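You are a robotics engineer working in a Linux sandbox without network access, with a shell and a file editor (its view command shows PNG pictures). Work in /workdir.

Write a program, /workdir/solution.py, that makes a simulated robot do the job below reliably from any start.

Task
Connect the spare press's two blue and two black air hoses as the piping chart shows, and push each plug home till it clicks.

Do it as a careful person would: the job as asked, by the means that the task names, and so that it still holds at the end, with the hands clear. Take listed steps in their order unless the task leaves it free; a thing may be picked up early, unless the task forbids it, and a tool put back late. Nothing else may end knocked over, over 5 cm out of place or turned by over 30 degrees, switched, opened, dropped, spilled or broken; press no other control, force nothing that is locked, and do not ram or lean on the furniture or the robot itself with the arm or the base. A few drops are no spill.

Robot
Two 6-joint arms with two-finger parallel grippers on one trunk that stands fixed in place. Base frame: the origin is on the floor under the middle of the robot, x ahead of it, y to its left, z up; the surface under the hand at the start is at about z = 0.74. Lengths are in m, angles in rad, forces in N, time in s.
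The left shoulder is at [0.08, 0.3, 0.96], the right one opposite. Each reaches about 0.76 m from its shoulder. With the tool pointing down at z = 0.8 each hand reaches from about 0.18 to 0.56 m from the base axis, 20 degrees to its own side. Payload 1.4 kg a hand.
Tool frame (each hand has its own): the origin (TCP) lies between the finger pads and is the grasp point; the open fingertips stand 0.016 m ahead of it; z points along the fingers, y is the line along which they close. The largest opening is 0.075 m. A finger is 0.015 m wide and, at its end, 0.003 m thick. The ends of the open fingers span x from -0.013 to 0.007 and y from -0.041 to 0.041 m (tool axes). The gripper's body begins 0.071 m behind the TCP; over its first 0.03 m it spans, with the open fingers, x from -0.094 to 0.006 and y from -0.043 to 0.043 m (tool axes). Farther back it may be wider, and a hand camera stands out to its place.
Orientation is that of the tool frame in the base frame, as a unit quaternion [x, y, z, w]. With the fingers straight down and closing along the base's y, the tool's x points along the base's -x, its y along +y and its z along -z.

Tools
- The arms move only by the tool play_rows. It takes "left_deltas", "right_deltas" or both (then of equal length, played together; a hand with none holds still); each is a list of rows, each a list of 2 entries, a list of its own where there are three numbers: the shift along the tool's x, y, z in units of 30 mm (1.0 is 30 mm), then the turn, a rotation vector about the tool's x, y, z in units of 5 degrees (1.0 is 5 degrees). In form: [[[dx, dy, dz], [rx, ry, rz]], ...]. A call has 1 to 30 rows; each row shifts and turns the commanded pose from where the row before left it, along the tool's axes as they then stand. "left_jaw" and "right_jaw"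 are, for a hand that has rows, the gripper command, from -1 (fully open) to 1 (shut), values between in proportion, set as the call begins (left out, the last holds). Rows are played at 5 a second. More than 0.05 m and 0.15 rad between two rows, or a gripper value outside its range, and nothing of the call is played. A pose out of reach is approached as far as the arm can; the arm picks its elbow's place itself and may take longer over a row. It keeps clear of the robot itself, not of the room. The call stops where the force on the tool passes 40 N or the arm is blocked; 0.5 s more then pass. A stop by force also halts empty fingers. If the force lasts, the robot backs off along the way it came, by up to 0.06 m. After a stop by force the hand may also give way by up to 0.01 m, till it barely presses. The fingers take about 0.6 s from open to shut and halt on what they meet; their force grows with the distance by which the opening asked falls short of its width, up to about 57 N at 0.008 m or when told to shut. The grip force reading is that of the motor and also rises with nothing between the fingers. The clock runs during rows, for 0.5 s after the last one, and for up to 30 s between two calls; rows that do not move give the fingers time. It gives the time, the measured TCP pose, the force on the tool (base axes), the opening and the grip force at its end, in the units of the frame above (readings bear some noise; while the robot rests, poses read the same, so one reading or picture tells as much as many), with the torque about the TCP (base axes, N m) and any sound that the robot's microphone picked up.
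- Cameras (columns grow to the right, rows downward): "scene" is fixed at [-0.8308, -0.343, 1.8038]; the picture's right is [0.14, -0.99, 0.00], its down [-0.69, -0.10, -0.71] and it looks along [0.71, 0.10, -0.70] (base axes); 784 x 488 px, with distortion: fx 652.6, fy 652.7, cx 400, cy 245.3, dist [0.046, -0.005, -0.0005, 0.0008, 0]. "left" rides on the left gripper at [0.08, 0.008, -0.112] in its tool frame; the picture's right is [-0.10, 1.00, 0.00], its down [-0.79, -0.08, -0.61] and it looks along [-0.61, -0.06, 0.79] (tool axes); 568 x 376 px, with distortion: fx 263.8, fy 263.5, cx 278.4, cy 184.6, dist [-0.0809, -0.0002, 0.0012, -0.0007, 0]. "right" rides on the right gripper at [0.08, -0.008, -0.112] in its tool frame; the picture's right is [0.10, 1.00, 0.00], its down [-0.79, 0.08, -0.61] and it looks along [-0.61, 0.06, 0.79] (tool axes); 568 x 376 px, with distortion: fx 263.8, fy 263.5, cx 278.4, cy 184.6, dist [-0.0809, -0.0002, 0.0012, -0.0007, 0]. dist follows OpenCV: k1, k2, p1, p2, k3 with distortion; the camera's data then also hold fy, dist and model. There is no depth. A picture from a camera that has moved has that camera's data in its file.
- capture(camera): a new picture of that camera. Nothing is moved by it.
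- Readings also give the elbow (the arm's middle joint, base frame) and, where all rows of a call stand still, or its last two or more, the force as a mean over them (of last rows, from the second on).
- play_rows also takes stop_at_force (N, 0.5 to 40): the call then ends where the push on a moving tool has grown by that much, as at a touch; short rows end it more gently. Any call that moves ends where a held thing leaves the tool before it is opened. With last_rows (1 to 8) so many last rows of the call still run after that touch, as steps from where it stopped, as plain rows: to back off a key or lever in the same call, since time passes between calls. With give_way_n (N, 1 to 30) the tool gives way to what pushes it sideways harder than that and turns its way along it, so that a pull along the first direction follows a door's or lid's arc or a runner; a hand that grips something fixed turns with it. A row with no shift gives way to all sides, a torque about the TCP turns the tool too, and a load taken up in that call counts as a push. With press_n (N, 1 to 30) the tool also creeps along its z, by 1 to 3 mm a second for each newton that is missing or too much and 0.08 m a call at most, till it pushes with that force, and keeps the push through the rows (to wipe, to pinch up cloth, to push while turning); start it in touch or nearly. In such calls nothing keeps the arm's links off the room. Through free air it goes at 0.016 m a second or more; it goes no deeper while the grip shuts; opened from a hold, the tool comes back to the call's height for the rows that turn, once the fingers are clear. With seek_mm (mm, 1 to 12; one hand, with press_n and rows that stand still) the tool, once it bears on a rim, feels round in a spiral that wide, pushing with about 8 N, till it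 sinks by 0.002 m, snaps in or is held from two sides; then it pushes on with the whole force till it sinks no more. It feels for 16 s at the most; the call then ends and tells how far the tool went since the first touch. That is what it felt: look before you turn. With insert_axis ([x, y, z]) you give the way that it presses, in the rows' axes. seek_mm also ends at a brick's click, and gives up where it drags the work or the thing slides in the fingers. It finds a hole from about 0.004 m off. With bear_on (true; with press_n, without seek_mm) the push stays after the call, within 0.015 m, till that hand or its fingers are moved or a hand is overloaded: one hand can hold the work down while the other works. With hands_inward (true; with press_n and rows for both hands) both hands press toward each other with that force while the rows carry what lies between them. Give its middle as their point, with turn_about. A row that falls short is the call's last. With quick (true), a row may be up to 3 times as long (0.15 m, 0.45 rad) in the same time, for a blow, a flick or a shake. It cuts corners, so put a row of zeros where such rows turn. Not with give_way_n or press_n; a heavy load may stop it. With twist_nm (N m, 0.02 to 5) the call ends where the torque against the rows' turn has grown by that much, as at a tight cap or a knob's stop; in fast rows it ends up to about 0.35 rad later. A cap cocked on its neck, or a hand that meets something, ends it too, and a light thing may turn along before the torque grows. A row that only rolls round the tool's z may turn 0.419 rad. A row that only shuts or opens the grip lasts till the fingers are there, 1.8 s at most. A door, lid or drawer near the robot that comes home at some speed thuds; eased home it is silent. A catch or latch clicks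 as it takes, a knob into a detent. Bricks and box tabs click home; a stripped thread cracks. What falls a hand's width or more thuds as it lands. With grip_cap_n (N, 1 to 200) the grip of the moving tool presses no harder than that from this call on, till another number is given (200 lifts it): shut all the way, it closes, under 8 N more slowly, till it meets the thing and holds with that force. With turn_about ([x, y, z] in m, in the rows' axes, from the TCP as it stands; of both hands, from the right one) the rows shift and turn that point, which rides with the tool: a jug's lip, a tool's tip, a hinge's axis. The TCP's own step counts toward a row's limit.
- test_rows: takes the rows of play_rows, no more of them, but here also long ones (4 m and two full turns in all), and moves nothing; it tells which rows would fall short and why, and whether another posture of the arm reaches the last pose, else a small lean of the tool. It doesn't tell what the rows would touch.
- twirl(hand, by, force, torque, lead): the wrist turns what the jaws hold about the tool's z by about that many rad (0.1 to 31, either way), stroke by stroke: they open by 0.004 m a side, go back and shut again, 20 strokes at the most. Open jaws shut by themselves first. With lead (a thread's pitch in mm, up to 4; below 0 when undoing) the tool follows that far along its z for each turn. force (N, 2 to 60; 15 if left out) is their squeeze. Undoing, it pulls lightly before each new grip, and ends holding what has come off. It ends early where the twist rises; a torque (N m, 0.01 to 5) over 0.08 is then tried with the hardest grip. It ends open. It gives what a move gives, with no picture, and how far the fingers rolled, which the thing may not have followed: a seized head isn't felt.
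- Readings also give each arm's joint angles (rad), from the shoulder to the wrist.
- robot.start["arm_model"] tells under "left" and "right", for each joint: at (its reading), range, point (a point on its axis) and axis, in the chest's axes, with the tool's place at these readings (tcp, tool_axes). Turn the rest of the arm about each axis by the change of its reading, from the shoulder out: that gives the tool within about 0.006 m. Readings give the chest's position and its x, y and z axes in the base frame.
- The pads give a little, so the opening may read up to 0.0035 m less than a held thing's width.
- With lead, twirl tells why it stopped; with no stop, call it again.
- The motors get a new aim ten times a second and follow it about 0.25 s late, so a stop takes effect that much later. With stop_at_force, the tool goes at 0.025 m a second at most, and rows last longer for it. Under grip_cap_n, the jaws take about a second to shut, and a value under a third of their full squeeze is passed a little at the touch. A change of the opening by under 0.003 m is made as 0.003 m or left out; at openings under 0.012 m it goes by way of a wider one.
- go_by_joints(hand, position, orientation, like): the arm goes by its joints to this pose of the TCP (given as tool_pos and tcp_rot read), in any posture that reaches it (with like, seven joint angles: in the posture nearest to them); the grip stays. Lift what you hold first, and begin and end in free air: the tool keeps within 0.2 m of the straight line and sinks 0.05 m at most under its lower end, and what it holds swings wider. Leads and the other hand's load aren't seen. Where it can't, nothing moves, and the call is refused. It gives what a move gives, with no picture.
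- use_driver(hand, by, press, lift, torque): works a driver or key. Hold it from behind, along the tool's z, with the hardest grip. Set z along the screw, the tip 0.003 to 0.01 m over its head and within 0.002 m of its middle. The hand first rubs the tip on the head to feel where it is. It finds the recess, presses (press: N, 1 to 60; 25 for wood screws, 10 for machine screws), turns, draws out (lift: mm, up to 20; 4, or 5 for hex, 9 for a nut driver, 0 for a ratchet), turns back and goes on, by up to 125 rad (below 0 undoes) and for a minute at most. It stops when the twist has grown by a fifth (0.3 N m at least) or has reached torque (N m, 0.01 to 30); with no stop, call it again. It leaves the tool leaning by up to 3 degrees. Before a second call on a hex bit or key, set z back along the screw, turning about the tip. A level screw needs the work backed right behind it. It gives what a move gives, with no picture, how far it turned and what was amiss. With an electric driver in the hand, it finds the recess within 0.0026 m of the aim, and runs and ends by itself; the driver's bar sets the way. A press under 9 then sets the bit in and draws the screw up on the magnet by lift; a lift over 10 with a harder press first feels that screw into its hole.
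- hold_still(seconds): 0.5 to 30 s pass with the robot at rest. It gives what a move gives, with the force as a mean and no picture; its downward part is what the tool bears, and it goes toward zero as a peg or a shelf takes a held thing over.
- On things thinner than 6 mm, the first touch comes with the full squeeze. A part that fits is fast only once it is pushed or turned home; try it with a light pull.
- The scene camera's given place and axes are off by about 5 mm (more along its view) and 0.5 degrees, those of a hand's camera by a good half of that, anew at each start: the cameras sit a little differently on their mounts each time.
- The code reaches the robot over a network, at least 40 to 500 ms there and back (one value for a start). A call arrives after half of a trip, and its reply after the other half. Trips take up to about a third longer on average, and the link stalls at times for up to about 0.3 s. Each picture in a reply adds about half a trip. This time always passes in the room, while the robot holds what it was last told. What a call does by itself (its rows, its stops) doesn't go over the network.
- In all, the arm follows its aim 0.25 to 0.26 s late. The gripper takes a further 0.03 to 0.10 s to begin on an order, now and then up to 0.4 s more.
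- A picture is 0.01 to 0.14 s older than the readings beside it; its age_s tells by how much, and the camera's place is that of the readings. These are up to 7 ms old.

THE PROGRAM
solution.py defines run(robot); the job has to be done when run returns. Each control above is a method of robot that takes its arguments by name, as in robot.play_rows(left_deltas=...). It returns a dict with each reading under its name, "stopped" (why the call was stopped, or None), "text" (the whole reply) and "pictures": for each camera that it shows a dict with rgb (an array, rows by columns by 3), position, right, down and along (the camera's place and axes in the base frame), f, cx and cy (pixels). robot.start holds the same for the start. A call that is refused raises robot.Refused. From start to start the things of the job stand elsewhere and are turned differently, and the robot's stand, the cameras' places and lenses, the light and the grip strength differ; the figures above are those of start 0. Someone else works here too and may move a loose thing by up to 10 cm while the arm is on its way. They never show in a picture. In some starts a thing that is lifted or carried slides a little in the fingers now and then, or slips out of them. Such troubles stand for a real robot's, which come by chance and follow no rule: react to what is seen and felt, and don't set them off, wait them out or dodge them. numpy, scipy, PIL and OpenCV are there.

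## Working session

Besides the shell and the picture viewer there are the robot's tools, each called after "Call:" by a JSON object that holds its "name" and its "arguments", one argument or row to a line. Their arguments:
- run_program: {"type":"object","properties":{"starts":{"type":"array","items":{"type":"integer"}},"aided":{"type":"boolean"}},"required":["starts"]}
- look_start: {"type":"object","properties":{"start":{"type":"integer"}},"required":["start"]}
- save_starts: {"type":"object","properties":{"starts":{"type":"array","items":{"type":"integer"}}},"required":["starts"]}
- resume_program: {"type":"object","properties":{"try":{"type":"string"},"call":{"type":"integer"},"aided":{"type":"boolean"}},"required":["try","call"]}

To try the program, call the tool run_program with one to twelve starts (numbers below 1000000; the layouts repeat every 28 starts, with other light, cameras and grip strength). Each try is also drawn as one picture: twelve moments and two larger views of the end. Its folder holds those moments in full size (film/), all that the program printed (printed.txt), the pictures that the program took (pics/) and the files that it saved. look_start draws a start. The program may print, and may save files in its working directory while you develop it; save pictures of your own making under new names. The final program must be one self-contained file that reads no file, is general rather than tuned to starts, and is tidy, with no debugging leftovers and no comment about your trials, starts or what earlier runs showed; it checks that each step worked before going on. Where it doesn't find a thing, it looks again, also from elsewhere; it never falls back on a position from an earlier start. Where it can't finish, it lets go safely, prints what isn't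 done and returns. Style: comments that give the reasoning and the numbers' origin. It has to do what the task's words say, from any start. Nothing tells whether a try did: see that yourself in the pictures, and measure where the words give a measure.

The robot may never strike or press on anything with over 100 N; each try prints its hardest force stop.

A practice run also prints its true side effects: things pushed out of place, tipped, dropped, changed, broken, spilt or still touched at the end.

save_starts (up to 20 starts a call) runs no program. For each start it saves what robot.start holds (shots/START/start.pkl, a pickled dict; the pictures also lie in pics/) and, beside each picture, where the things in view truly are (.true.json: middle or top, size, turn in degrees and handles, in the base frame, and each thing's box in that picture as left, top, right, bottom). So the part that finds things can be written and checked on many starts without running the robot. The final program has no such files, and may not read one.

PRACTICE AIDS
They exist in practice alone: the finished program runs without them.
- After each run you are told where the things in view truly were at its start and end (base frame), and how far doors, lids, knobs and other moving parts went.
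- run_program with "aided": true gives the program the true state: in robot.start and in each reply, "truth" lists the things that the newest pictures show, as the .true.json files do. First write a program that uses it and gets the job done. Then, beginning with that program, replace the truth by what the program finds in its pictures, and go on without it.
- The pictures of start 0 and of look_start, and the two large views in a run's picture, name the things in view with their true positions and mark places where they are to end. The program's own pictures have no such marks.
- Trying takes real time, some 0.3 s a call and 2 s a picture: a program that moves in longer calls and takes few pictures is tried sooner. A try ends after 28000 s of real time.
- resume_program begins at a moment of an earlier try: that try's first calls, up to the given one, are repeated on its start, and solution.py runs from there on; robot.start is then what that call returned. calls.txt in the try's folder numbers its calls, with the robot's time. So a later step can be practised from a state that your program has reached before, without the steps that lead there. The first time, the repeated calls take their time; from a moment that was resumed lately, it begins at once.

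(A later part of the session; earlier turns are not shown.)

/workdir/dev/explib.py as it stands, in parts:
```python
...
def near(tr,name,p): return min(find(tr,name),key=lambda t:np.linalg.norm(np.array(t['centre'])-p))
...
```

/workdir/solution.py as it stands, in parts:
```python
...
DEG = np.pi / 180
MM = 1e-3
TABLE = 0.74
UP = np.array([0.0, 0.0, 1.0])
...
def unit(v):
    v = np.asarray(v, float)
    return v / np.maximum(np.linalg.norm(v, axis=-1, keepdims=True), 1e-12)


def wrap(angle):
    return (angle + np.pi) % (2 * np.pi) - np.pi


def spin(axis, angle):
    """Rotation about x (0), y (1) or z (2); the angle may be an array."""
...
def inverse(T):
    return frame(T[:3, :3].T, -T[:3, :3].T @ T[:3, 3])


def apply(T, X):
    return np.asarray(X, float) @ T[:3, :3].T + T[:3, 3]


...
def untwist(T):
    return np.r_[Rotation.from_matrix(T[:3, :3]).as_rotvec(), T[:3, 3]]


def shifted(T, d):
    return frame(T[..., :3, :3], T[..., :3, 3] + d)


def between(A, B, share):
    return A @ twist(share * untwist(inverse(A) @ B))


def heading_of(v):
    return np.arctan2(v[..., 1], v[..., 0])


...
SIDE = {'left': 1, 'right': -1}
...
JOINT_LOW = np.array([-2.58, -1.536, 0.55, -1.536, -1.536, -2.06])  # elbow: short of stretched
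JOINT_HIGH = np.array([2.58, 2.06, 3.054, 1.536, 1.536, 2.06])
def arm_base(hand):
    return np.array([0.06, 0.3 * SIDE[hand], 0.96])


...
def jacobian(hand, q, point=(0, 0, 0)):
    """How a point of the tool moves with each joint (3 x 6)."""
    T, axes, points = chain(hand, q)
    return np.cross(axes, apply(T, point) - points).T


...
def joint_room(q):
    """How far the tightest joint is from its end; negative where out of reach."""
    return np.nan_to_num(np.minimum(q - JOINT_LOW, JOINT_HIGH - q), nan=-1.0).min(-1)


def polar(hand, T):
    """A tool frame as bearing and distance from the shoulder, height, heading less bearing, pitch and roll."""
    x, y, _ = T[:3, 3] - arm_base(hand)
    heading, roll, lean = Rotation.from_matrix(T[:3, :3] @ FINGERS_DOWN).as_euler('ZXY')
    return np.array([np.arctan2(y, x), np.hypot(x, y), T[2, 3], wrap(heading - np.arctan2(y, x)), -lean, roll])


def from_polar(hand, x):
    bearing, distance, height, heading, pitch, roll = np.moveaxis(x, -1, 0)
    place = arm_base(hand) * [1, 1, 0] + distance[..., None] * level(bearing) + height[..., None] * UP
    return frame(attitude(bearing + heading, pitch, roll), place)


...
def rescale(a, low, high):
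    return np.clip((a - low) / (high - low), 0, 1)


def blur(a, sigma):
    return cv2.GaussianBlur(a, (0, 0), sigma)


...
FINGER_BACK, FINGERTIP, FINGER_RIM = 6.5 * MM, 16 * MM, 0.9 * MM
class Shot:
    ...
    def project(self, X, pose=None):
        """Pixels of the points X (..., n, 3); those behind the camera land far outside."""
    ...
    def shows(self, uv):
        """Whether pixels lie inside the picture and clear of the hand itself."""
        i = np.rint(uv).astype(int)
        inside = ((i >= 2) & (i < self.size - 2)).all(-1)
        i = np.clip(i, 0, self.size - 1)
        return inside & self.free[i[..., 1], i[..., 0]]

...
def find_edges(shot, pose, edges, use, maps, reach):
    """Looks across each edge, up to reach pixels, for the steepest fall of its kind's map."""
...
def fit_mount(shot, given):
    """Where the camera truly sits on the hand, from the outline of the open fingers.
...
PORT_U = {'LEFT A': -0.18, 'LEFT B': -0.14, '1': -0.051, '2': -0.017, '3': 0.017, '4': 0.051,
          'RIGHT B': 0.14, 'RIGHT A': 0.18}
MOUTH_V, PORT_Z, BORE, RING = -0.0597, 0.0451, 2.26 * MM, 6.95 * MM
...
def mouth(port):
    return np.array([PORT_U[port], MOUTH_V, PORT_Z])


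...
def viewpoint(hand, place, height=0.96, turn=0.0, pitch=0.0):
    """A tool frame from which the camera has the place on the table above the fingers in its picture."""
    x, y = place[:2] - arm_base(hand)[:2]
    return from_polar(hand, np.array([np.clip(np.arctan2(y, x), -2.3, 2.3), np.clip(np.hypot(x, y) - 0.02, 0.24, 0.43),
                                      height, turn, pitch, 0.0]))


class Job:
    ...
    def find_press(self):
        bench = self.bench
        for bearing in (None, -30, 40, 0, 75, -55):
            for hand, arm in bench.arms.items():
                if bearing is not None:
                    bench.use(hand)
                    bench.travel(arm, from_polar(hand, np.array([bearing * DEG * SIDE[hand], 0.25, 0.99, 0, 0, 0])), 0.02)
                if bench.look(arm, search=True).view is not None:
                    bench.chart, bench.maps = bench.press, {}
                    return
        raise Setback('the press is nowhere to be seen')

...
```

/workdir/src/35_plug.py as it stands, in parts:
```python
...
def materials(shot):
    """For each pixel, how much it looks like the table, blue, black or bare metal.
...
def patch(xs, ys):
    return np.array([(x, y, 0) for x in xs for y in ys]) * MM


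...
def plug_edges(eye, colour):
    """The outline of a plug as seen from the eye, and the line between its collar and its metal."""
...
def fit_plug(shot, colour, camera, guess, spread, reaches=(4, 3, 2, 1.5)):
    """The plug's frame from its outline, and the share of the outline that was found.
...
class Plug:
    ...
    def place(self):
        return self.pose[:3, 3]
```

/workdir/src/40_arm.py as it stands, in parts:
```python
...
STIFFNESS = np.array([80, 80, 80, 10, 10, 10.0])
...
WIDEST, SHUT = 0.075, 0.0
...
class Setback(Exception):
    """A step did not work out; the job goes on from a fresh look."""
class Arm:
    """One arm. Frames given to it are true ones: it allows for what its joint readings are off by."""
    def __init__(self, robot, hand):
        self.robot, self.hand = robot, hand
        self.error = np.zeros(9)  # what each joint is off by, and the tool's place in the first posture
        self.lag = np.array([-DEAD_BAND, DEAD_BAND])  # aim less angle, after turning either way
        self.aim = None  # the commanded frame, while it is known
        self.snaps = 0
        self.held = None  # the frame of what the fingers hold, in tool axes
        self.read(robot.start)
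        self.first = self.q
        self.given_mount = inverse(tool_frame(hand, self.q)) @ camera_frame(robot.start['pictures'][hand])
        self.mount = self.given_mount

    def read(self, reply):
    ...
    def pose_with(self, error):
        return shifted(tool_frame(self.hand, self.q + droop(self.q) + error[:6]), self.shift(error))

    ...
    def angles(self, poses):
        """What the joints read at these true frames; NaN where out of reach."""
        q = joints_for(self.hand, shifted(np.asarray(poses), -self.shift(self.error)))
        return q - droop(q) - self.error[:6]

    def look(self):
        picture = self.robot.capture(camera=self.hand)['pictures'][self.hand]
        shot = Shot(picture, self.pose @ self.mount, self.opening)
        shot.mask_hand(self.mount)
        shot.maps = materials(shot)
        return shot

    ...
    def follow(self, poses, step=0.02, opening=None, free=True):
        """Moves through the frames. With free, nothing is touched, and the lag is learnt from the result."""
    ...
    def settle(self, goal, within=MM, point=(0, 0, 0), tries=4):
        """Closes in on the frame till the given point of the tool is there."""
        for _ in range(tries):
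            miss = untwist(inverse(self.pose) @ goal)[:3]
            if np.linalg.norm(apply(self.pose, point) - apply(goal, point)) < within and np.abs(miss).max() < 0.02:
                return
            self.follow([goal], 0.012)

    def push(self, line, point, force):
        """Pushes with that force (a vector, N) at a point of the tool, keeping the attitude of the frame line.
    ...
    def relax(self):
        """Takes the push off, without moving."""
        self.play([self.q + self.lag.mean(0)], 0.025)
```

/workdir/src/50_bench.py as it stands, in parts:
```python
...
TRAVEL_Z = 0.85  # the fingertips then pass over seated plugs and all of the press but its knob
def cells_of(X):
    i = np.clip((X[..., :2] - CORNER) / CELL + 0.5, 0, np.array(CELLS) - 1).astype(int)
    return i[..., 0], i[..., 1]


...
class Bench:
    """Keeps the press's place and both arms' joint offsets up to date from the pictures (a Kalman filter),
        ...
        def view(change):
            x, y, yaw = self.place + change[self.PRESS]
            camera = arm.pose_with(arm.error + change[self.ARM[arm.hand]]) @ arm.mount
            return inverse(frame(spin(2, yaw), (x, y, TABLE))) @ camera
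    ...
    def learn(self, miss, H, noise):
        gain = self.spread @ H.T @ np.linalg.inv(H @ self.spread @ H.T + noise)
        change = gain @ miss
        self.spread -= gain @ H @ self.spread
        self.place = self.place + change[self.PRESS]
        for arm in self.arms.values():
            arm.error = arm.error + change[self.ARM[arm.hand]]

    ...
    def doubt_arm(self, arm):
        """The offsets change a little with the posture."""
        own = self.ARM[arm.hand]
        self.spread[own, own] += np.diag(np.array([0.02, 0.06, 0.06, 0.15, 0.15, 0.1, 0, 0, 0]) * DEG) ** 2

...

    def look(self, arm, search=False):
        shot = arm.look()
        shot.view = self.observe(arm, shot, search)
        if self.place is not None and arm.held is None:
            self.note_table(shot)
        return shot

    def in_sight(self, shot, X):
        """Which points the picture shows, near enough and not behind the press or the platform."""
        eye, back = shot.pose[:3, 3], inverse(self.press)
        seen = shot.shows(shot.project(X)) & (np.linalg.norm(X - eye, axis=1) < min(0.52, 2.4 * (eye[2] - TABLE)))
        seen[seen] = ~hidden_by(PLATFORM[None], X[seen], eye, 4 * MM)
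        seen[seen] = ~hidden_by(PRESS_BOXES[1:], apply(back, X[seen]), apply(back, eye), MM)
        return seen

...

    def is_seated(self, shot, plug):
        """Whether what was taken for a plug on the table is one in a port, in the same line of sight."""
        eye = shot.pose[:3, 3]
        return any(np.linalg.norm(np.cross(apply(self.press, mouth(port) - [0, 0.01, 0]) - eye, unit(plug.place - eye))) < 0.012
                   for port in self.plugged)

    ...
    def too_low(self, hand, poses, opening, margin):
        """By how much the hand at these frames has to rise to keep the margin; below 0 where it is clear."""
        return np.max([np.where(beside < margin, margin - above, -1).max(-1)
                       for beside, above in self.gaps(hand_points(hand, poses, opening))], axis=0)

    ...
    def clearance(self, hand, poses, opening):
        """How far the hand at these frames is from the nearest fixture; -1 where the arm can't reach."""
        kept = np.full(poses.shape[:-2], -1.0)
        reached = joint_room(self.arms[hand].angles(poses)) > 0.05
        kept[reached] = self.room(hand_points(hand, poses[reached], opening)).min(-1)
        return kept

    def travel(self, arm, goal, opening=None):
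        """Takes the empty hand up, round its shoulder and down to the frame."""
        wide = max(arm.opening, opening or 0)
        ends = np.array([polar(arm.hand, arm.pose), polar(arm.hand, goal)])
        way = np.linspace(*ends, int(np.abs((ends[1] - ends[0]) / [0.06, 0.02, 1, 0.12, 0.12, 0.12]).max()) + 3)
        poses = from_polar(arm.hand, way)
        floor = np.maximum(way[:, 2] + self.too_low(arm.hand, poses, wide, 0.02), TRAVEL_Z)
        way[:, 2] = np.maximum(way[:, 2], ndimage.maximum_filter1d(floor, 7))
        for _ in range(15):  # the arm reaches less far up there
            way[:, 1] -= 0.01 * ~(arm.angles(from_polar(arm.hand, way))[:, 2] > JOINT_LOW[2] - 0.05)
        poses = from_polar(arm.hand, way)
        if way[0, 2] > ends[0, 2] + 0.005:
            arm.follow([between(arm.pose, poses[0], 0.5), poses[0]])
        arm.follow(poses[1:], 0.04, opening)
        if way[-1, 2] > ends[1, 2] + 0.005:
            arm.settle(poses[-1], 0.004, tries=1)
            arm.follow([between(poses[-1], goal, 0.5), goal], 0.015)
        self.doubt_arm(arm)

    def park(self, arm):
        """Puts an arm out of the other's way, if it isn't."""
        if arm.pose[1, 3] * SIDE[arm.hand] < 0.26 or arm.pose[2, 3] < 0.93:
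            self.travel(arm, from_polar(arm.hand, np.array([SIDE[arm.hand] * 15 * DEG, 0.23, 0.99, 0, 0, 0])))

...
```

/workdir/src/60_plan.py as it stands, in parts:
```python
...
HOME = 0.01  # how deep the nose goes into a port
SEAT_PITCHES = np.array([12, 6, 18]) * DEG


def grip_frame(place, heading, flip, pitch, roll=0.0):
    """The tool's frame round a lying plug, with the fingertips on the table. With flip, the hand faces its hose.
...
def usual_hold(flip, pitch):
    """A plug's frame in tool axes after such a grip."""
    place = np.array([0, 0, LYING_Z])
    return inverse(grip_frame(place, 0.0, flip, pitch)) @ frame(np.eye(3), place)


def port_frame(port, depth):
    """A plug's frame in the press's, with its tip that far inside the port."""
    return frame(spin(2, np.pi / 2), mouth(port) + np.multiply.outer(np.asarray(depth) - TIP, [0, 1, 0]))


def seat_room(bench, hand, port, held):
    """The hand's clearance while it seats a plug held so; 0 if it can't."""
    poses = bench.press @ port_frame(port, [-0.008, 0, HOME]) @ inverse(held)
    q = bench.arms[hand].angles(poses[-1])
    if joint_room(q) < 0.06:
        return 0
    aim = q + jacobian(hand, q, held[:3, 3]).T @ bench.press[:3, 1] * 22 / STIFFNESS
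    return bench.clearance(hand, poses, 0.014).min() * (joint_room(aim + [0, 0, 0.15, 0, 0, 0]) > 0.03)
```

```bash
cd /workdir; cat dev/e11.py dev/e12.py | cut -c1-260; tail -n 45 runs/016_start2/printed.txt | cut -c1-230
```

```text
def grasp(a,t,name,pit):
    c=np.array(t['centre']);d=plugdir(t);yaw=np.arctan2(d[1],d[0]);R=tool(yaw,pit*D);d=unit([d[0],d[1],0])
    g=c-d*.007+[0,0,.012]
    a.move(pose(R,g+[0,0,.06]),jaw=0.1,rest=1)
    a.move(pose(R,g+[0,0,.02]));settle(a,pose(R,g+[0,0,.015]),.002)
    settle(a,pose(R,g),.0015,3)
    a.play([Z]*2,press_n=3,insert_axis=list(R.T@[0,0,-1.]));rep(a,'touch');a.cmd=a.T()
    a.play([Z]*4,jaw=1);rep(a,'shut');inhand(a,name)
    a.move(pose(R,g+[0,0,.02]));inhand(a,name)
    a.move(pose(R,g+[0,0,.07]));inhand(a,name)
def inhand(a,name):
    t=look(a,name,a.T()[:3,3]);d=plugdir(t);M=a.T();print('   inhand',(M[:3,:3].T@(t['centre']-M[:3,3])*1e3).round(1),(M[:3,:3].T@d).round(3),t['tilt'])
def resync(a):
    a.go(a.T())
def state(a,name,mouth,P,tag=''):
    t=look(a,name,a.T()[:3,3]);d=plugdir(t);tip=np.array(t['centre'])+d*.02
    M=a.T();pt=M[:3,:3].T@(tip-M[:3,3]);print(tag,'tip',((tip-mouth)@P[:3,:3]*1e3).round(1),'dir',(d@P[:3,:3]).round(3),'inhand',pt,(M[:3,:3].T@d).round(3),[x['centre'][:2] for x in find(a.log[-1]['truth'],'spare press')])
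    return d,tip,pt

def jrep(a,tag=''):
    q=qnow(a);qc=ik(a.h,a.cmd);r=a.last;W=np.r_[r[a.h+'_force'],r[a.h+'_ft_torque']]
    print(tag,'e',((qc-q)*1e3).round(),'tau',(-jac(a.h,q).T@W).round(2),'F',W[:3],extra(r))


def run(robot):
    a=Arm(robot,'left');name='black hose plug'
    P=pose(rz(-87*D),[.517,-.001,.74]);ax=P[:3,1]
    mouth=(P@[-.14,-.0605,.045,1])[:3]
    d,tip,pt=state(a,name,mouth,P);q0=qnow(a);a.go(a.T())
    K=np.array([80,80,80,10,10,10.]);T0=a.T()
    def cmd(F):
        q=qnow(a);T=fk(a.h,q);W=np.r_[ax*F,np.cross(T[:3,:3]@pt,ax*F)]
        G=T0.copy();G[:3,3]+=ax*(ax@(T[:3,3]+T[:3,:3]@pt-T0[:3,3]-T0[:3,:3]@pt))
        return fk(a.h,ik(a.h,G)+jac(a.h,q).T@W/K)
    def go(F,**k):
        a.move(cmd(F),**k);jrep(a,'F %.1f'%F);M=a.T();print('  err',np.linalg.norm(M[:3,3]-a.cmd[:3,3]).round(4))
        if a.last['stopped']: a.go(a.T());return True
    for F in (8,14,17,18,18.5,19,19.5,20,21,22,23,24):
        if go(F,step=.02):break
    state(a,name,mouth,P)
    for F in (8,14,17):go(F,step=.02)
    go(21.5,n=1);state(a,name,mouth,P)
    a.go(a.T())
    for F in (8,14,17):go(F,step=.02)
    go(25,n=1,quick=True);state(a,name,mouth,P)
    a.save('logl.pkl')
def grasp(a,t,name,pit):
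    c=np.array(t['centre']);d=plugdir(t);yaw=np.arctan2(d[1],d[0]);R=tool(yaw,pit*D);d=unit([d[0],d[1],0])
    g=c-d*.007+[0,0,.012]
    a.move(pose(R,g+[0,0,.06]),jaw=0.1,rest=1)
    a.move(pose(R,g+[0,0,.02]));settle(a,pose(R,g+[0,0,.015]),.002)
    settle(a,pose(R,g),.0015,3)
    a.play([Z]*2,press_n=3,insert_axis=list(R.T@[0,0,-1.]));rep(a,'touch');a.cmd=a.T()
    a.play([Z]*4,jaw=1);rep(a,'shut');inhand(a,name)
    a.move(pose(R,g+[0,0,.02]));inhand(a,name)
    a.move(pose(R,g+[0,0,.07]));inhand(a,name)
def inhand(a,name):
    t=look(a,name,a.T()[:3,3]);d=plugdir(t);M=a.T();print('   inhand',(M[:3,:3].T@(t['centre']-M[:3,3])*1e3).round(1),(M[:3,:3].T@d).round(3),t['tilt'])
def resync(a):
    a.go(a.T())
def state(a,name,mouth,P,tag=''):
    t=look(a,name,a.T()[:3,3]);d=plugdir(t);tip=np.array(t['centre'])+d*.02
    M=a.T();pt=M[:3,:3].T@(tip-M[:3,3]);print(tag,'tip',((tip-mouth)@P[:3,:3]*1e3).round(1),'dir',(d@P[:3,:3]).round(3),'inhand',pt,(M[:3,:3].T@d).round(3),[x['centre'][:2] for x in find(a.log[-1]['truth'],'spare press')])
    return d,tip,pt

def jrep(a,tag=''):
    q=qnow(a);qc=ik(a.h,a.cmd);r=a.last;W=np.r_[r[a.h+'_force'],r[a.h+'_ft_torque']]
    print(tag,'e',((qc-q)*1e3).round(),'tau',(-jac(a.h,q).T@W).round(2),'F',W[:3],extra(r))


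def run(robot):
    a=Arm(robot,'left');tr=robot.start['truth'];t=find(tr,'spare press')[0];P=pressT(t);ax=P[:3,1];yaw=np.arctan2(ax[1],ax[0])
    K=np.array([80,80,80,10,10,10.]);pt=np.array([-.006,0,.016])
    for u in (-.2,.2):
        R=tool(yaw,30*D)
        def at(v,z): return pose(R,(P@[u,v,z,1])[:3]-R@pt)
        a.go(at(-.085,.12));a.move(at(-.085,.03),jaw=1);settle(a,at(-.08,.012),.002,3);a.snap('l')
        a.play([Z]*2,press_n=3,insert_axis=list(R.T@[0,0,-1.]));a.go(a.T());z=a.T()[2,3]+(R@pt)[2]-.74+.002;print('z',z)
        for v in (-.074,-.068,-.062):settle(a,at(v,z),.002,2)
        T0=a.T();s0=None
        for F in [4,8,12,15,17]+list(np.arange(18,34,1.)):
            q=qnow(a);T=fk(a.h,q);W=np.r_[ax*F,np.cross(T[:3,:3]@pt,ax*F)]
            s=ax@(T[:3,3]+T[:3,:3]@pt-T0[:3,3]-T0[:3,:3]@pt);G=T0.copy();G[:3,3]+=ax*s
            a.move(fk(a.h,ik(a.h,G)+jac(a.h,q).T@W/K),step=.015);r=a.last
            a.snap('s','scene');p=find(a.log[-1]['truth'],'spare press')
            print(F,'s %.1f'%(s*1e3),r['left_force'],np.linalg.norm(a.T()[:3,3]-a.cmd[:3,3]).round(3),[(x['centre'],x['yaw']) for x in p],r['stopped'])
            if r['stopped'] or s>.035:break
        if not a.last['stopped']:a.move(a.T())
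        a.go(a.T());T=a.T();T[:3,3]+=[0,0,.14]-ax*.005;a.move(T)
(0, 0) [-0.6 -1.3 -2.4] [-0.9 -0.3 -0.4] [-0.8  0.7 -0.4] [-0.8  1.7 -0.4] [-0.7  2.7 -0.4] rel [-0.8  1.7 -0.4]
(1.5, 0) [ 2.1 -2.4  1. ] [ 3.2 -0.4 -1. ] [ 3.2 -0.4 -1.3] [0.3 1.7 0.3] [0.3 2.7 0.7] rel [ 0.3  1.7 -0.7]
(3, 0) [ 3.4 -2.5  0. ] [ 3.8 -0.5  1. ] [ 3.8 -0.5  1. ] [ 3.8 -0.5  1. ] [ 3.8 -0.5  1. ] rel [ 3.8 -0.5  0.7]
(-1.5, 0) [-1.2 -0.2  0.3] [-1.9 -0.3 -0.4] [-0.8  0.7 -0.4] [-0.8  1.7 -0. ] [-0.7  2.7 -0. ] rel [-0.7  3.7 -0. ]
(-3, 0) [-2.9 -2.1  0. ] [-2.1  0.8  1. ] [-2.1  0.8  1. ] [-0.1  0.7  0.3] [-1.   2.8  0.3] rel [-1.1  1.8  0.3]
(0, 1.5) [-0.6 -2.2  1. ] [ 1.5 -0.3  4. ] [ 1.5 -0.3  4. ] [ 1.5 -0.3  4. ] [ 1.5 -0.3  4. ] rel [ 1.5 -0.3  4. ]
(0, 3) [-0.9 -2.2  1. ] [-0.8 -0.2  4. ] [-0.8 -0.2  4. ] [-0.8 -0.2  4. ] [-0.8 -0.2  4. ] rel [-0.8 -0.2  4. ]
(0, -1.5) [-0.3 -2.3 -3. ] [ 0.2 -0.3  0.3] [0.2 0.7 0.3] [0.3 1.7 0.3] [0.4 3.7 0.3] rel [0.4 3.7 0.3]
(0, -3) [ 0.7 -2.3 -4. ] [ 1.9  0.6 -2. ] [ 1.9  0.6 -2. ] [ 1.9  0.6 -2. ] [ 0.9  0.7 -2. ] rel [-0.1  0.7 -2. ]
(4.5, 0) [ 2.5 -5.4 -3. ] [5.9 0.4 3. ] [5.9 0.4 3.3] [5.9 0.4 3.3] [5.9 0.4 3.3] rel [5.9 0.4 3.3]
(0, 4.5) [ 0.7 -3.3  2.3] [ 1.2 -0.3  6.3] [ 1.2 -0.3  6.3] [1.2 0.7 6.7] [1.2 0.7 6.7] rel [ 1.2 -0.3  6.3]
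```

```bash
cd /workdir; python3 - <<'E'
s=open('src/50_bench.py').read()
a=s.index('    def travel(self');b=s.index('    def park(self')
s=s[:a]+'''    def route(self, arm, start, goal, opening, height, lane=None):
        """Frames round the shoulder from above the start to above the goal, at that height at least.

        With lane, they keep that far in front of the press's middle while they pass it.
        """
        ends = np.array([polar(arm.hand, start), polar(arm.hand, goal)])
        way = np.linspace(*ends, int(np.abs((ends[1] - ends[0]) / [0.06, 0.02, 1, 0.12, 0.12, 0.12]).max()) + 3)
        for _ in range(0 if lane is None else 40):
            u, v, _ = apply(inverse(self.press), from_polar(arm.hand, way)[:, :3, 3]).T
            behind = (v > -lane + 2 * np.maximum(np.abs(u) - 0.24, 0)) & (way[:, 1] > 0.17)
            way[1:-1, 1] -= 0.008 * behind[1:-1]
        floor = way[:, 2] + self.too_low(arm.hand, from_polar(arm.hand, way), opening, 0.02)
        way[:, 2] = np.maximum(way[:, 2], ndimage.maximum_filter1d(np.maximum(floor, height), 7))
        for _ in range(25):  # up there the arm reaches less far, and the wrist bends down less
            q = arm.angles(from_polar(arm.hand, way))
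            way[:, 1] -= 0.01 * ~(q[:, 2] > JOINT_LOW[2] - 0.05)
            way[:, 4] += 2 * DEG * (q[:, 3] > JOINT_HIGH[3] - 0.06)
        return from_polar(arm.hand, way)

    def travel(self, arm, goal, opening=None, height=TRAVEL_Z, lane=None, step=0.04):
        """Takes the hand up, round its shoulder and down to the frame."""
        poses = self.route(arm, arm.pose, goal, max(arm.opening, opening or 0), height, lane)
        if poses[0, 2, 3] > arm.pose[2, 3] + 0.005:
            # It rises straight at first, since the fingers may stand between things.
            clear = shifted(arm.pose, min(poses[0, 2, 3] - arm.pose[2, 3], 0.11) * UP)
            arm.follow([between(arm.pose, clear, 0.25), between(arm.pose, clear, 0.6), between(clear, poses[0], 0.5), poses[0]])
        arm.follow(poses[1:], step, opening)
        if poses[-1, 2, 3] > goal[2, 3] + 0.005:
            arm.settle(poses[-1], 0.004, tries=1)
            arm.follow([between(poses[-1], goal, 0.5), goal], 0.015)
        self.doubt_arm(arm)

'''+s[b:]
s=s.replace('''    def in_sight(self, shot, X):
        """Which points the picture shows, near enough and not behind the press or the platform."""
        eye, back = shot.pose[:3, 3], inverse(self.press)
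        seen = shot.shows(shot.project(X)) &''','''    def in_sight(self, shot, X, pose=None):
        """Which points the picture shows, near enough and not behind the press or the platform."""
        pose = shot.pose if pose is None else pose
        eye, back = pose[:3, 3], inverse(self.press)
        seen = shot.shows(shot.project(X, pose)) &''')
s=s.replace('''    def look(self, arm, search=False):''','''    def touched_table(self, arm):
        """Learns from fingertips that rest on the table."""
        def height(change):
            pose = arm.pose_with(arm.error + change[self.ARM[arm.hand]])
            return apply(pose, [(x, s * arm.opening / 2, FINGERTIP) for x in (-0.007, FINGER_BACK) for s in (-1, 1)])[:, 2].min()
        now = height(np.zeros(21))
        self.doubt_arm(arm)
        self.learn(np.array([TABLE - now]), np.array([[(height(1e-5 * e) - now) / 1e-5 for e in np.eye(21)]]), np.eye(1) * (0.5 * MM) ** 2)

    def look(self, arm, search=False):''')
s=s.replace('''    def is_seated(''','''    def forget_hose(self, plug):
        """Takes the hose of this plug off the map, as it is about to be moved."""
        count, parts = cv2.connectedComponents(cv2.dilate((self.ground[plug.colour] > 0.35).astype(np.uint8), np.ones((3, 3))))
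        own = parts[cells_of(apply(plug.pose, patch((-12, -18, -24), (-3, 0, 3))))]
        hose = ndimage.binary_dilation(np.isin(parts, own[own > 0]), iterations=3)
        gone = [other for other in self.loose if other.colour == plug.colour and hose[cells_of(apply(other.pose, (-0.015, 0, 0)))]]
        for other in gone:
            hose[cells_of(apply(other.pose, patch(range(-20, 26, 2), range(-12, 13, 2))))] = True
        self.loose = [other for other in self.loose if other not in gone and other is not plug]
        self.ground['table'][hose], self.ground[plug.colour][hose] = 1, 0

    def is_seated(''').replace("count, parts =","_, parts =")
open('src/50_bench.py','w').write(s)

s=open('src/40_arm.py').read()
s=s.replace('''        shot.maps = materials(shot)
''','''        shot.maps, self.shot = materials(shot), shot
''').replace("        self.snaps = 0\n","        self.snaps, self.shot = 0, None\n")
open('src/40_arm.py','w').write(s)

s=open('src/60_plan.py').read()
a=s.index('def seat_room')
s=s[:a]+'''def seat_room(bench, hand, port, pitch):
    """The hand's clearance while it seats a plug; below 0 if it can't."""
    held = usual_hold(0, pitch)
    poses = bench.press @ port_frame(port, [-0.005, 0]) @ inverse(held)
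    q = bench.arms[hand].angles(poses[-1])
    if joint_room(q) < 0.06:
        return -1
    aim = q + jacobian(hand, q, held[:3, 3]).T @ bench.press[:3, 1] * 22 / STIFFNESS
    return bench.clearance(hand, poses, 0.014).min() if joint_room(aim + [0, 0, 0.15, 0, 0, 0]) > 0.03 else -1


def seaters(bench, port):
    """The hands and pitches that can seat a plug in the port, each with a cost."""
    ways = {}
    for hand in SIDE:
        # Far from the shoulder and across its line, the wrist gives more under the push.
        offset = apply(inverse(bench.press), arm_base(hand)) - mouth(port)
        awkward = 3 * max(np.hypot(*offset[:2]) - 0.42, 0) + 0.4 * abs(offset[0] / np.hypot(*offset[:2]))
        for i, pitch in enumerate(SEAT_PITCHES):
            room = seat_room(bench, hand, port, pitch)
            if room > 0.001:
                ways[hand, pitch] = awkward + 0.1 * i + tightness(room)
    return ways


def tightness(room):
    """A cost for coming that near to a fixture. The platform's place is known to about 5 mm."""
    return np.where(room > 0.001, 1.5 * rescale(room, 0.016, 0) ** 2, np.inf)


class Grip:
    """A way to take a plug."""

    def __init__(self, plug, hand, flip, pitch, roll):
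        self.plug, self.hand, self.flip, self.pitch, self.roll = plug, hand, flip, pitch, roll

    def frame(self, pose, aside=0.0):
        return grip_frame(apply(pose, (0, aside, 0)), heading_of(pose[:3, 0]), self.flip, self.pitch, self.roll)


def grips_for(bench, plug):
    """Every way to take the plug that keeps the hand clear, with its cost."""
    opening, aside = plug.faces[0] - plug.faces[1], np.mean(plug.faces)
    for hand in SIDE:
        for flip in (0, 1):
            grips = [Grip(plug, hand, flip, pitch, roll) for pitch in (*SEAT_PITCHES, 0.0, -10 * DEG, 28 * DEG)
                     for roll in (0.0, -10 * DEG, 10 * DEG)]
            poses = np.array([grip.frame(plug.pose, aside) for grip in grips])
            room = np.minimum(*(bench.clearance(hand, shifted(poses, z * UP), opening) for z in (0, HOVER)))
            slack = joint_room(bench.arms[hand].angles(poses))
            for grip, cost in zip(grips, tightness(room) + rescale(slack, 0.25, 0.05)):
                if np.isfinite(cost):
                    yield grip, cost + 1.5 * plug.crowding + 3 * abs(grip.roll) + abs(grip.pitch - SEAT_PITCHES[0]) + 3 * (1 - plug.score)


class Spots:
    """Places and headings at which a hose may be laid down, each with a cost."""

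    def __init__(self, bench):
        self.bench = bench
        u, v, turn = (a.ravel() for a in np.meshgrid(np.arange(-0.52, 0.53, 0.04), np.arange(-0.28, 0.13, 0.04),
                                                     np.arange(-180, 180, 15) * DEG))
        frames = bench.press @ frame(spin(2, turn + np.pi / 2), np.c_[u, v, np.full(len(u), LYING_Z - TABLE)])

        def strip(xs, ys):
            return patch(xs, ys) @ np.swapaxes(frames[:, :3, :3], 1, 2) + frames[:, None, :3, 3]

        # The hose comes to lie as a U behind its plug, to either side; it is dragged in from farther behind.
        ends, loop, run = strip((-40, 0, 40), (-70, -35, 0, 35, 70)), strip((-90, -140, -190), (-50, 0, 50)), strip((-240, -290), (-30, 30))
        hoses = np.minimum(4 * blur(np.maximum(*(bench.ground[colour] for colour in COLOURS)), 8), 1)
        off = 1 - blur(np.maximum(bench.ground['table'], 0.6 * (1 - bench.ground['seen'])), 4)
        cost = np.zeros(len(u))
        for X, weight in ((ends, 3.0), (loop, 2.0), (run, 0.7)):
            cost += weight * (2 * hoses[cells_of(X)] + 2 * off[cells_of(X)] + 3 * rescale(bench.room(X), 0.03, 0)).mean(1)
        keep = np.argsort(cost)[:2500]
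        self.frames, self.cost, self.u, self.v, self.turn = frames[keep], cost[keep], u[keep], v[keep], turn[keep]
        self.known = {}

    def reach(self, hand, flip, pitch, sway=0.0):
        """The cost of having the hand round a plug at each spot, if the plug is turned by up to sway."""
        if (hand, flip, pitch, sway) not in self.known:
            costs = []
            for turn in {-sway, sway}:
                poses = grip_frame(self.frames[:, :3, 3], heading_of(self.frames[:, :3, 0]) + turn, flip, pitch)
                slack = joint_room(self.bench.arms[hand].angles(poses))
                costs.append(tightness(self.bench.clearance(hand, poses, 0.03) - 0.015) + rescale(slack, 0.4, 0.05))
            self.known[hand, flip, pitch, sway] = np.max(costs, axis=0)
        return self.known[hand, flip, pitch, sway]

    def staging(self, port):
        """The cost of each spot as the one from which a plug is taken to the port."""
        out = np.sign(PORT_U[port]) * self.u
        hands = {hand for hand, _ in seaters(self.bench, port)} or set(SIDE)
        cost = np.min([self.reach(hand, 0, SEAT_PITCHES[0], 25 * DEG) for hand in hands], axis=0)
        return np.where(out > 0.27, self.cost + cost + 0.6 * np.abs(self.turn) + 3 * np.abs(self.v + 0.06) + 3 * np.abs(out - 0.36), np.inf)

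    def best(self, grip, port):
        """Where to lay a plug held so, on its way to the port: a frame, and the cost with all further grips."""
        final, here = self.staging(port), self.reach(grip.hand, grip.flip, grip.pitch)
        # Failing a staging spot, any spot will do from which another grip reaches one.
        onward = [self.cost + self.reach(hand, flip, SEAT_PITCHES[0], 25 * DEG) + REGRIP
                  + (self.reach(hand, flip, SEAT_PITCHES[0]) + final).min() for hand in SIDE for flip in (0, 1)]
        total = here + np.min([final, *onward], axis=0)
        return self.frames[total.argmin()], total.min() + REGRIP
'''
s=s.replace("SEAT_PITCHES = np.array([12, 6, 18]) * DEG\n","SEAT_PITCHES = np.array([12, 6, 18]) * DEG\nHOVER = 0.06  # from so high above its grip the camera sees a plug clear of the fingers\nREGRIP = 3.0  # the cost of one more grip; a finger that has to land on another hose costs about 1.5\n")
open('src/60_plan.py','w').write(s)
E
cat > src/65_hands.py <<'E'


# ---------------------------------------------------------------- handling a plug

HIGH_Z, LOW_Z = 1.03, 0.84  # at the first a hose hangs clear of the table, at the second it trails on it
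LYING = np.array([1e-4, 5 * DEG, 8 * DEG, 5 * MM, 5 * MM, 0.5 * MM])  # how far off a guess may be, for fit_plug
PINCHED = np.array([1e-4, 5 * DEG, 2 * DEG, 3 * MM, 1 * MM, 0.5 * MM])
SLID = np.array([1e-4, 8 * DEG, 1 * DEG, 5 * MM, 0.5 * MM, 5 * MM])


class Handling:
    """One hand's dealings with one plug."""

    def __init__(self, bench, grip):
        self.bench, self.grip, self.colour = bench, grip, grip.plug.colour
        self.arm = bench.use(grip.hand)
        self.bias = np.eye(4)  # what a fit in the hand is off by, where it has only the plug's size to go by

    def sight(self, near, within):
        """Looks for the plug again. Returns it with its frame fitted finely."""
        shot = self.bench.look(self.arm)
        close = [plug for plug in self.bench.loose if plug.colour == self.colour and plug.pose[:3, 0] @ near[:3, 0] > 0.7
                 and np.linalg.norm(plug.place - near[:3, 3]) < within and self.bench.in_sight(shot, plug.place[None])[0]]
        if not close:
            raise Setback('the plug is not where it was')
        plug = min(close, key=lambda plug: np.linalg.norm(plug.place - near[:3, 3]))
        pose, found = fit_plug(shot, self.colour, shot.pose, plug.pose, LYING)
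        if found > 0.4:
            plug.pose = pose
        return plug

    def touch_down(self, goal):
        """Lowers the hand in small steps till it no longer follows. Returns whether it has met something."""
        arm = self.arm
        for height in np.arange(4, -18, -3.5) * MM:
            before = arm.pose[2, 3]
            arm.follow([shifted(goal, height * UP)], 0.012, free=False)
            if before - arm.pose[2, 3] < 1.2 * MM and arm.pose[2, 3] > goal[2, 3] + height + 2.5 * MM:
                return True
        return False

    def take(self):
        bench, arm, grip = self.bench, self.arm, self.grip
        plug = grip.plug
        bench.travel(arm, shifted(grip.frame(plug.pose), HOVER * UP), 0.03)
        plug = grip.plug = self.sight(plug.pose, 0.035)
        opening, aside = plug.faces[0] - plug.faces[1], np.mean(plug.faces)
        goal = grip.frame(plug.pose, aside)
        if bench.clearance(arm.hand, goal[None], opening)[0] < MM:
            raise Setback('there is no room for the hand')
        arm.follow([shifted(goal, 0.045 * UP), shifted(goal, 0.024 * UP)], 0.015, opening)
        pose = self.sight(plug.pose, 0.015).pose
        for _ in range(3):
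            goal = grip.frame(pose, aside)
            arm.settle(shifted(goal, 0.016 * UP), 1.2 * MM)
            arm.follow([shifted(goal, 0.008 * UP)], 0.012, free=False)
            before = arm.pose @ arm.mount
            if not self.touch_down(goal):
                raise Setback('the fingers find no table')
            # The plug was placed by its line of sight, which the new height corrects.
            was = arm.pose
            if bench.room(arm.pose[:3, 3] - 0.01 * UP) > 0.012:
                bench.touched_table(arm)
            eye, pose = (arm.pose @ inverse(was) @ T for T in (before, pose))
            way = pose[:3, 3] - eye[:3, 3]
            shot = arm.look()
            pose, found = fit_plug(shot, self.colour, shot.pose, shifted(pose, way * (LYING_Z - pose[2, 3]) / way[2]), LYING, (6, 4, 3, 2, 1.5))
            if found < 0.35:
                raise Setback('the plug is not between the fingers')
            miss = untwist(inverse(arm.pose) @ grip.frame(pose, aside))
            if abs(miss[3]) < 2 * MM and abs(miss[4]) < 3 * MM and abs(miss[2]) < 8 * DEG:
                break
            arm.follow([shifted(arm.pose, 0.016 * UP)], 0.012)
        bench.forget_hose(plug)
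        guess = inverse(arm.pose) @ pose
        arm.grip(SHUT)
        arm.held = frame(spin(1, np.arctan2(-guess[2, 0], guess[0, 0])) @ spin(0, np.pi * (1 - grip.flip)), guess[:3, 3] * [1, 0, 1])
        arm.held[:3, :3] = arm.held[:3, :3] @ spin(0, np.pi * ((arm.held[2, 2] > 0)))
        if not 0.0095 < arm.opening < 0.016:
            raise Setback('the fingers hold no plug, or more than one')
        shot = arm.look()
        arm.held, found = fit_plug(shot, self.colour, arm.mount, arm.held, PINCHED)
        if found < 0.35:
            raise Setback('the plug does not show in the fingers')
        self.bias = inverse(fit_plug(shot, self.colour, arm.mount, arm.held, SLID)[0]) @ arm.held
        self.mark = self.collar_shift(shot)

    def collar_shift(self, shot):
        """By how many pixels the end of the held plug's collar lies off its expected place."""
        pose = inverse(self.arm.held) @ self.arm.mount
        edges = plug_edges(pose[:3, 3], self.colour)
        use = (edges.outward[:, 0] > 0.99) & (edges.kind != 'metal edge')
        found, normal, _ = find_edges(shot, pose, edges, use, shot.maps, 10)
        return np.median(((found - shot.project(edges.point[use], pose)) * normal).sum(1))

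    def look(self):
        """A picture with the plug in hand. Allows for it if it has slid."""
        arm = self.arm
        if arm.opening < 0.0095:
            raise Setback('the plug has slipped out')
        shot = self.bench.look(arm)
        if abs(self.collar_shift(shot) - self.mark) > 1.2:
            held, found = fit_plug(shot, self.colour, arm.mount, arm.held, SLID, (10, 6, 4, 3, 2, 1.5))
            if found < 0.35:
                raise Setback('the plug has turned in the fingers')
            arm.held = held @ self.bias
            self.mark = self.collar_shift(shot)
        return shot

    def release(self):
        arm = self.arm
        arm.relax()
        arm.grip(0.023)
        arm.held = None
        arm.follow([shifted(arm.pose, z * UP) for z in (0.01, 0.025, 0.05)], 0.015, free=False)

    def lay(self, spot, high=True):
        """Lays the hose down with the plug at that frame, drawing it in so that the rest trails behind."""
        bench, arm = self.bench, self.arm
        goal = self.grip.frame(spot)
        runs = shifted(goal, np.array([-back * spot[:3, 0] + z * UP for back, z in ((0.1, 0.17), (0.09, 0.09), (0.06, 0.04), (0.02, 0.02))]))
        for _ in range(5):  # a shorter run, where the hand has no room for all of it
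            tight = bench.clearance(arm.hand, runs, 0.014) < 0.012
            runs[:, :2, 3] += 0.4 * tight.any() * (goal[:2, 3] - runs[:, :2, 3])
        bench.travel(arm, runs[0], None, HIGH_Z if high else LOW_Z, 0.03 if high else 0.11, 0.03)
        self.look()
        arm.follow([*runs[1:], shifted(goal, 0.01 * UP)], 0.015)
        self.touch_down(goal)
        self.release()

    def depth(self, port):
        """The held plug's tip relative to the port's mouth, and the press's frame as this picture has it."""
        arm, shot = self.arm, self.look()
        press = self.bench.press if shot.view is None else arm.pose @ arm.mount @ inverse(shot.view)
        return apply(inverse(press) @ arm.pose @ arm.held, (TIP, 0, 0)) - mouth(port), press

    def line_up(self, port, offset):
        """Brings the tip before the port by sight. Returns the tool's frame for the first touch."""
        arm = self.arm
        for depth, within in ((-0.005, 1.5 * MM), (-0.004, 0.7 * MM), (-0.003, 0.7 * MM), (-0.003, 1 * MM)):
            tip, press = self.depth(port)
            line = shifted(press @ port_frame(port, 0) @ inverse(arm.held), press[:3, :3] @ offset)
            if np.hypot(*(tip - offset)[::2]) < within and tip[1] > -0.0065 and depth > -0.005:
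                break
            arm.settle(shifted(line, depth * press[:3, 1]), 0.5 * MM, apply(arm.held, (TIP, 0, 0)), 3)
        return line, press[:3, 1]

    def seat(self, port):
        bench, arm = self.bench, self.arm
        goal = bench.press @ port_frame(port, -0.012) @ inverse(arm.held)
        while bench.clearance(arm.hand, goal[None], 0.014)[0] < 0.008 and apply(inverse(bench.press) @ goal @ arm.held, (TIP, 0, 0))[1] < MOUTH_V - 0.005:
            goal = shifted(goal, MM * bench.press[:3, 1])
        arm.follow([shifted(arm.pose, z * UP) for z in (0.015, 0.04)], 0.012)
        self.look()
        bench.travel(arm, shifted(goal, 0.05 * UP), None, LOW_Z, 0.11, 0.025)
        for height in (0.025, 0.0):
            above = self.depth(port)[1] @ inverse(bench.press) @ goal
            arm.follow([shifted(above, (height + 0.012) * UP), shifted(above, height * UP)], 0.012)
        snaps = arm.snaps
        for offset in np.array([(0, 0, 0), (0, 0, 0), (0, 0, -2), (0, 0, 2), (2, 0, 0), (-2, 0, 0)]) * MM:
            line, way = self.line_up(port, offset)
            point = apply(arm.held, (TIP, 0, 0))
            tips = []
            for forces in ((2, 4), (8, 13)):
                for force in forces:
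                    arm.push(line, point, force * way)
                tips.append(self.depth(port)[0])
            if arm.snaps > snaps or tips[1][1] - tips[0][1] > 1.3 * MM:
                for force in (15.5, *np.arange(17, 26.5, 0.9)):
                    if arm.snaps > snaps:
                        break
                    arm.push(line, point, force * way)
                if arm.snaps > snaps:
                    bench.plugged.add(port)
                    self.depth(port)
                    self.release()
                    return
            else:
                # It stands on the port's rim, which tells how far from the camera the tip really is.
                ray = unit(point - arm.mount[:3, 3])
                arm.held = shifted(arm.held, ray * np.clip(-tips[0][1] / (way @ arm.pose[:3, :3] @ ray), -6 * MM, 6 * MM))
            arm.relax()
            arm.follow([shifted(arm.pose, -0.006 * way)], 0.012, free=False)
        raise Setback(f'the plug does not go into port {port}')
E
cat > src/70_job.py <<'E'


# ---------------------------------------------------------------- the job

# The piping chart: each hose's colour, its port on a cylinder and its port on the valve.
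HOSES = (('black', 'LEFT B', '3'), ('black', 'RIGHT B', '4'), ('blue', 'LEFT A', '1'), ('blue', 'RIGHT A', '2'))


def viewpoint(hand, place, height=0.96, turn=0.0, pitch=0.0):
    """A tool frame from which the camera has the place on the table above the fingers in its picture."""
    x, y = place[:2] - arm_base(hand)[:2]
    return from_polar(hand, np.array([np.clip(np.arctan2(y, x), -2.3, 2.3), np.clip(np.hypot(x, y) - 0.02, 0.24, 0.43),
                                      height, turn, pitch, 0.0]))


class Job:
    def __init__(self, robot):
        self.bench = Bench(robot)

    def calibrate_cameras(self):
        for arm in self.bench.arms.values():
            arm.mount, _ = fit_mount(arm.look(), arm.given_mount)

    def find_press(self):
        bench = self.bench
        for bearing in (None, -30, 40, 0, 75, -55):
            for hand, arm in bench.arms.items():
                if bearing is not None:
                    bench.use(hand)
                    bench.travel(arm, from_polar(hand, np.array([bearing * DEG * SIDE[hand], 0.25, 0.99, 0, 0, 0])), 0.02)
                if bench.look(arm, search=True).view is not None:
                    bench.chart = bench.press
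                    return
        raise Setback('the press is nowhere to be seen')

    def calibrate_arms(self):
        bench = self.bench
        for hand in sorted(SIDE, key=lambda hand: np.linalg.norm(bench.place[:2] - arm_base(hand)[:2])):
            if np.linalg.norm(bench.place[:2] - arm_base(hand)[:2]) < 0.62:
                arm = bench.use(hand)
                for u, height, turn, pitch in ((-0.1, 0.95, 0, 0), (0, 0.92, 30, 10), (0.1, 0.95, 0, 0), (0, 0.92, -30, 0)):
                    bench.travel(arm, viewpoint(hand, apply(bench.press, (u, -0.03, 0)), height, turn * DEG, pitch * DEG), 0.02)
                    bench.look(arm, search=True)

    def zone(self, us, vs):
        """Points that cover that part of the table, in the press's frame."""
        u, v = np.meshgrid(np.arange(min(us), max(us) + MM, 0.025), np.arange(min(vs), max(vs) + MM, 0.025))
        X = apply(self.bench.press, np.c_[u.ravel(), v.ravel(), np.full(u.size, LYING_Z - TABLE)])
        return X[self.bench.room(X) > 0]

    def scan(self, X, enough=lambda: False, least=0.03):
        """Looks at the points from above, each time from where most of the rest shows."""
        bench, views = self.bench, []
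        for hand, arm in bench.arms.items():
            poses = from_polar(hand, np.array([(SIDE[hand] * bearing * DEG, distance, 0.96, turn * DEG, 0, 0) for bearing in range(-60, 136, 15)
                                               for distance in (0.23, 0.3, 0.37, 0.44) for turn in (-60, 0, 60)]))
            for pose in poses[(bench.clearance(hand, poses, 0.02) > 0.04) & (poses[:, 1, 3] * SIDE[hand] > -0.05)]:
                camera = pose @ arm.mount
                # A plug has to show as a whole.
                shown = np.linalg.norm(X - camera[:3, 3], axis=1) < 0.45
                for d in patch((-20, 20), (-20, 20)):
                    shown &= bench.in_sight(arm.shot, X + d, camera)
                views.append((arm, pose, shown))
        rest = np.ones(len(X), bool)
        while not enough():
            arm, pose, shown = max(views, key=lambda view: (view[2] & rest).mean() / (1 + np.linalg.norm(view[0].pose[:3, 3] - view[1][:3, 3])))
            if (shown & rest).mean() <= least:
                return
            bench.travel(bench.use(arm.hand), pose, 0.02)
            bench.look(arm)
            rest &= ~shown

    def choose(self, plugs, port, direct):
        """The best way to bring one of the plugs nearer to the port: a grip, and where to lay it, or None to seat it."""
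        bench, options = self.bench, []
        ways = seaters(bench, port) if direct else {}
        grips = [(grip, cost) for plug in plugs for grip, cost in grips_for(bench, plug)]
        options += [(cost + ways[grip.hand, grip.pitch], grip, None) for grip, cost in grips
                    if (grip.hand, grip.pitch) in ways and not grip.flip and not grip.roll]
        if not options or min(option[0] for option in options) > REGRIP:
            spots, best = Spots(bench), {}
            for grip, cost in sorted(grips, key=lambda item: -item[1]):
                best[grip.hand, grip.flip] = grip, cost
            for grip, cost in best.values():
                spot, more = spots.best(grip, port)
                options.append((cost + more, grip, spot))
        if not options or not np.isfinite(min(option[0] for option in options)):
            raise Setback('no plug can be taken')
        return min(options, key=lambda option: option[0])[1:]

    def bring(self, plugs, port, direct):
        grip, spot = self.choose(plugs, port, direct)
        handling = Handling(self.bench, grip)
        handling.take()
        if spot is None:
            handling.seat(port)
        else:
            handling.lay(spot)
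E
cat > dev/hook.py <<'E'


# ================= development only
import pickle as _pk, traceback as _tb, time as _time, sys as _sys
np.set_printoptions(precision=4,suppress=True,linewidth=200)
LOG=[];NOW={'n':0,'truth':None};_OUT=open('log.txt','w')
def say(*a): print('[%d]'%NOW['n'],*[np.round(x,4) if isinstance(x,(float,np.floating)) else x for x in a],file=_OUT,flush=True)
class Tap:
    def __init__(s,r): s._r=r;s.start=r.start;s.Refused=r.Refused
    def __getattr__(s,k):
        f=getattr(s._r,k)
        def g(**a):
            r=f(**a);NOW['n']+=1
            if k=='capture': NOW['truth']=r.get('truth');NOW['pic']=r['pictures'][a['camera']]
            else:
                x=[l for l in r['text'].split('\n') if not l.startswith(('left_','right_','chest','time','stops so')) and 'allow a turn' not in l]
                if x: say('   >',[l[:150] for l in x])
            return r
        return g
_look=Arm.look
def _logged(arm):
    sh=_look(arm);b=NOW['bench']
    LOG.append(dict(n=NOW['n'],hand=arm.hand,pic={k:v for k,v in NOW['pic'].items() if k!='rgb'},png=cv2.imencode('.png',NOW['pic']['rgb'])[1],pose=sh.pose,view=None,opening=sh.opening,mount=arm.mount,q=arm.q,error=arm.error,place=b.place,truth=NOW['truth'],tool=arm.pose,plugged=set(b.plugged),held=arm.held))
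    return sh
Arm.look=_logged
def _wrap(cls,name,before=None,after=None):
    f=getattr(cls,name)
    def g(s,*a,**k):
        if before: before(s,*a,**k)
        r=f(s,*a,**k)
        if after: after(s,r,*a,**k)
        return r
    setattr(cls,name,g)
def _b(s,r,*a,**k): NOW['bench']=s
_wrap(Bench,'__init__',after=_b)
def _b(s,r,*a,**k): LOG[-1].update(pose=r.pose,view=r.view,place=s.place)
_wrap(Bench,'look',after=_b)
def _dir(t): y=(t['yaw']-90)*DEG;s=np.sin(t['tilt']*DEG);return np.array([np.cos(y)*s,np.sin(y)*s,-np.cos(t["tilt"]*DEG)])
def uvh(T): b=NOW['bench'];u,v,z=apply(inverse(b.press),T[:3,3])*1e3;return '(%d,%d,%d)'%(u,v,wrap(heading_of(T[:3,0])-b.place[2]-np.pi/2)/DEG)
def loose(): return ' '.join(p.colour[2]+uvh(p.pose)+'%.1f'%p.crowding for p in NOW['bench'].loose)
def true_plug(c):
    T=[t for t in NOW['truth'] or [] if 'plug' in t['name']]
    return min(T,key=lambda t:np.linalg.norm(t['centre']-c)) if T else None
def true_press():
    T=[t for t in NOW['truth'] or [] if t['name']=='spare press']
    return frame(spin(2,T[0]['yaw']*DEG),[*T[0]['centre'][:2],.74]) if T else None
def _b(s,r,port):
    t=true_plug((s.arm.pose@s.arm.held)[:3,3]);P=true_press();x=''
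    if t and P is not None: x=' true %s dir %s press %s'%(((apply(inverse(P),t['centre']+.02*_dir(t))-mouth(port))*1e3).round(1),(_dir(t)@P[:3,:3]/DEG)[::2].round(),(P[:2,3]*1e3).round())
    say('  tip',(r[0]*1e3).round(1),((inverse(r[1])@s.arm.pose@s.arm.held)[:3,0]/DEG)[::2].round(),'' if LOG[-1]['view'] is not None else 'NOVIEW',x)
_wrap(Handling,'depth',after=_b)
def _a(s): g=s.grip;say('take',g.plug.colour,uvh(g.plug.pose),g.hand,'flip',g.flip,'pitch %d roll %d'%(round(g.pitch/DEG),round(g.roll/DEG)),'crowd %.2f'%g.plug.crowding)
def _b(s,r):
    a=s.arm;t=true_plug((a.pose@a.held)[:3,3])
    say(' held',(a.held[:3,3]*1e3).round(1),'tilt %.1f'%(np.arcsin((a.pose@a.held)[2,0])/DEG),'true',t and (t['tilt']-90,t['centre'][2]),'w',a.opening,'bias',(s.bias[:3,3]*1e3).round(1),'faces',np.array(s.grip.plug.faces)*1e3,'crowd %.2f'%s.grip.plug.crowding)
_wrap(Handling,'take',_a,_b)
_wrap(Handling,'lay',lambda s,spot,*a,**k:say('lay',uvh(spot),a))
_wrap(Handling,'seat',lambda s,port:say('seat',port))
_wrap(Handling,'touch_down',after=lambda s,r,goal:say('  touch',r,((s.arm.pose[:3,3]-goal[:3,3])*1e3).round(1)))
def _a(s): s._h=s.arm.held
def _b(s,r):
    if s._h is not s.arm.held: say('  SLID',(untwist(inverse(s._h)@s.arm.held)/np.repeat([DEG,MM],3)).round(1))
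_wrap(Handling,'look',_a,_b)
def _b(s,r,line,point,force): NOW['F']=np.linalg.norm(force);r and say('  push',NOW['F'],r)
_wrap(Arm,'push',after=_b)
_wrap(Handling,'release',lambda s:say('  release, last F',NOW.get('F')))
_wrap(Job,'scan',after=lambda s,r,*a,**k:say('scan',loose()))
def save(): _pk.dump(LOG,open('log.pkl','wb'))
E
cat > dev/x2.py <<'E'
def run(robot):
    robot=Tap(robot);j=Job(robot);b=j.bench
    try:
        j.calibrate_cameras();j.find_press();j.calibrate_arms();say('cal',b.place)
        j.scan(j.zone((-.5,.5),(-.36,.1)),least=.015)
        U=lambda p:apply(inverse(b.press),p.place)[0]
        j.bring([p for p in b.loose if p.colour=='black'],'RIGHT B',False)
        j.scan(j.zone((-.5,-.2),(-.2,.1)),least=.1)
        j.bring([p for p in b.loose if p.colour=='black' and U(p)<0],'LEFT B',True)
        j.scan(j.zone((-.4,-.1),(-.25,.05)),least=.1)
        j.bring([p for p in b.loose if p.colour=='black' and U(p)<0],'3',True)
    except Exception: _tb.print_exc(file=_sys.stdout)
    save()
E
cat src/*.py dev/hook.py dev/x2.py > solution.py; python3 -c "import solution" ; rm -f log.txt
```

```text
(no output)
```

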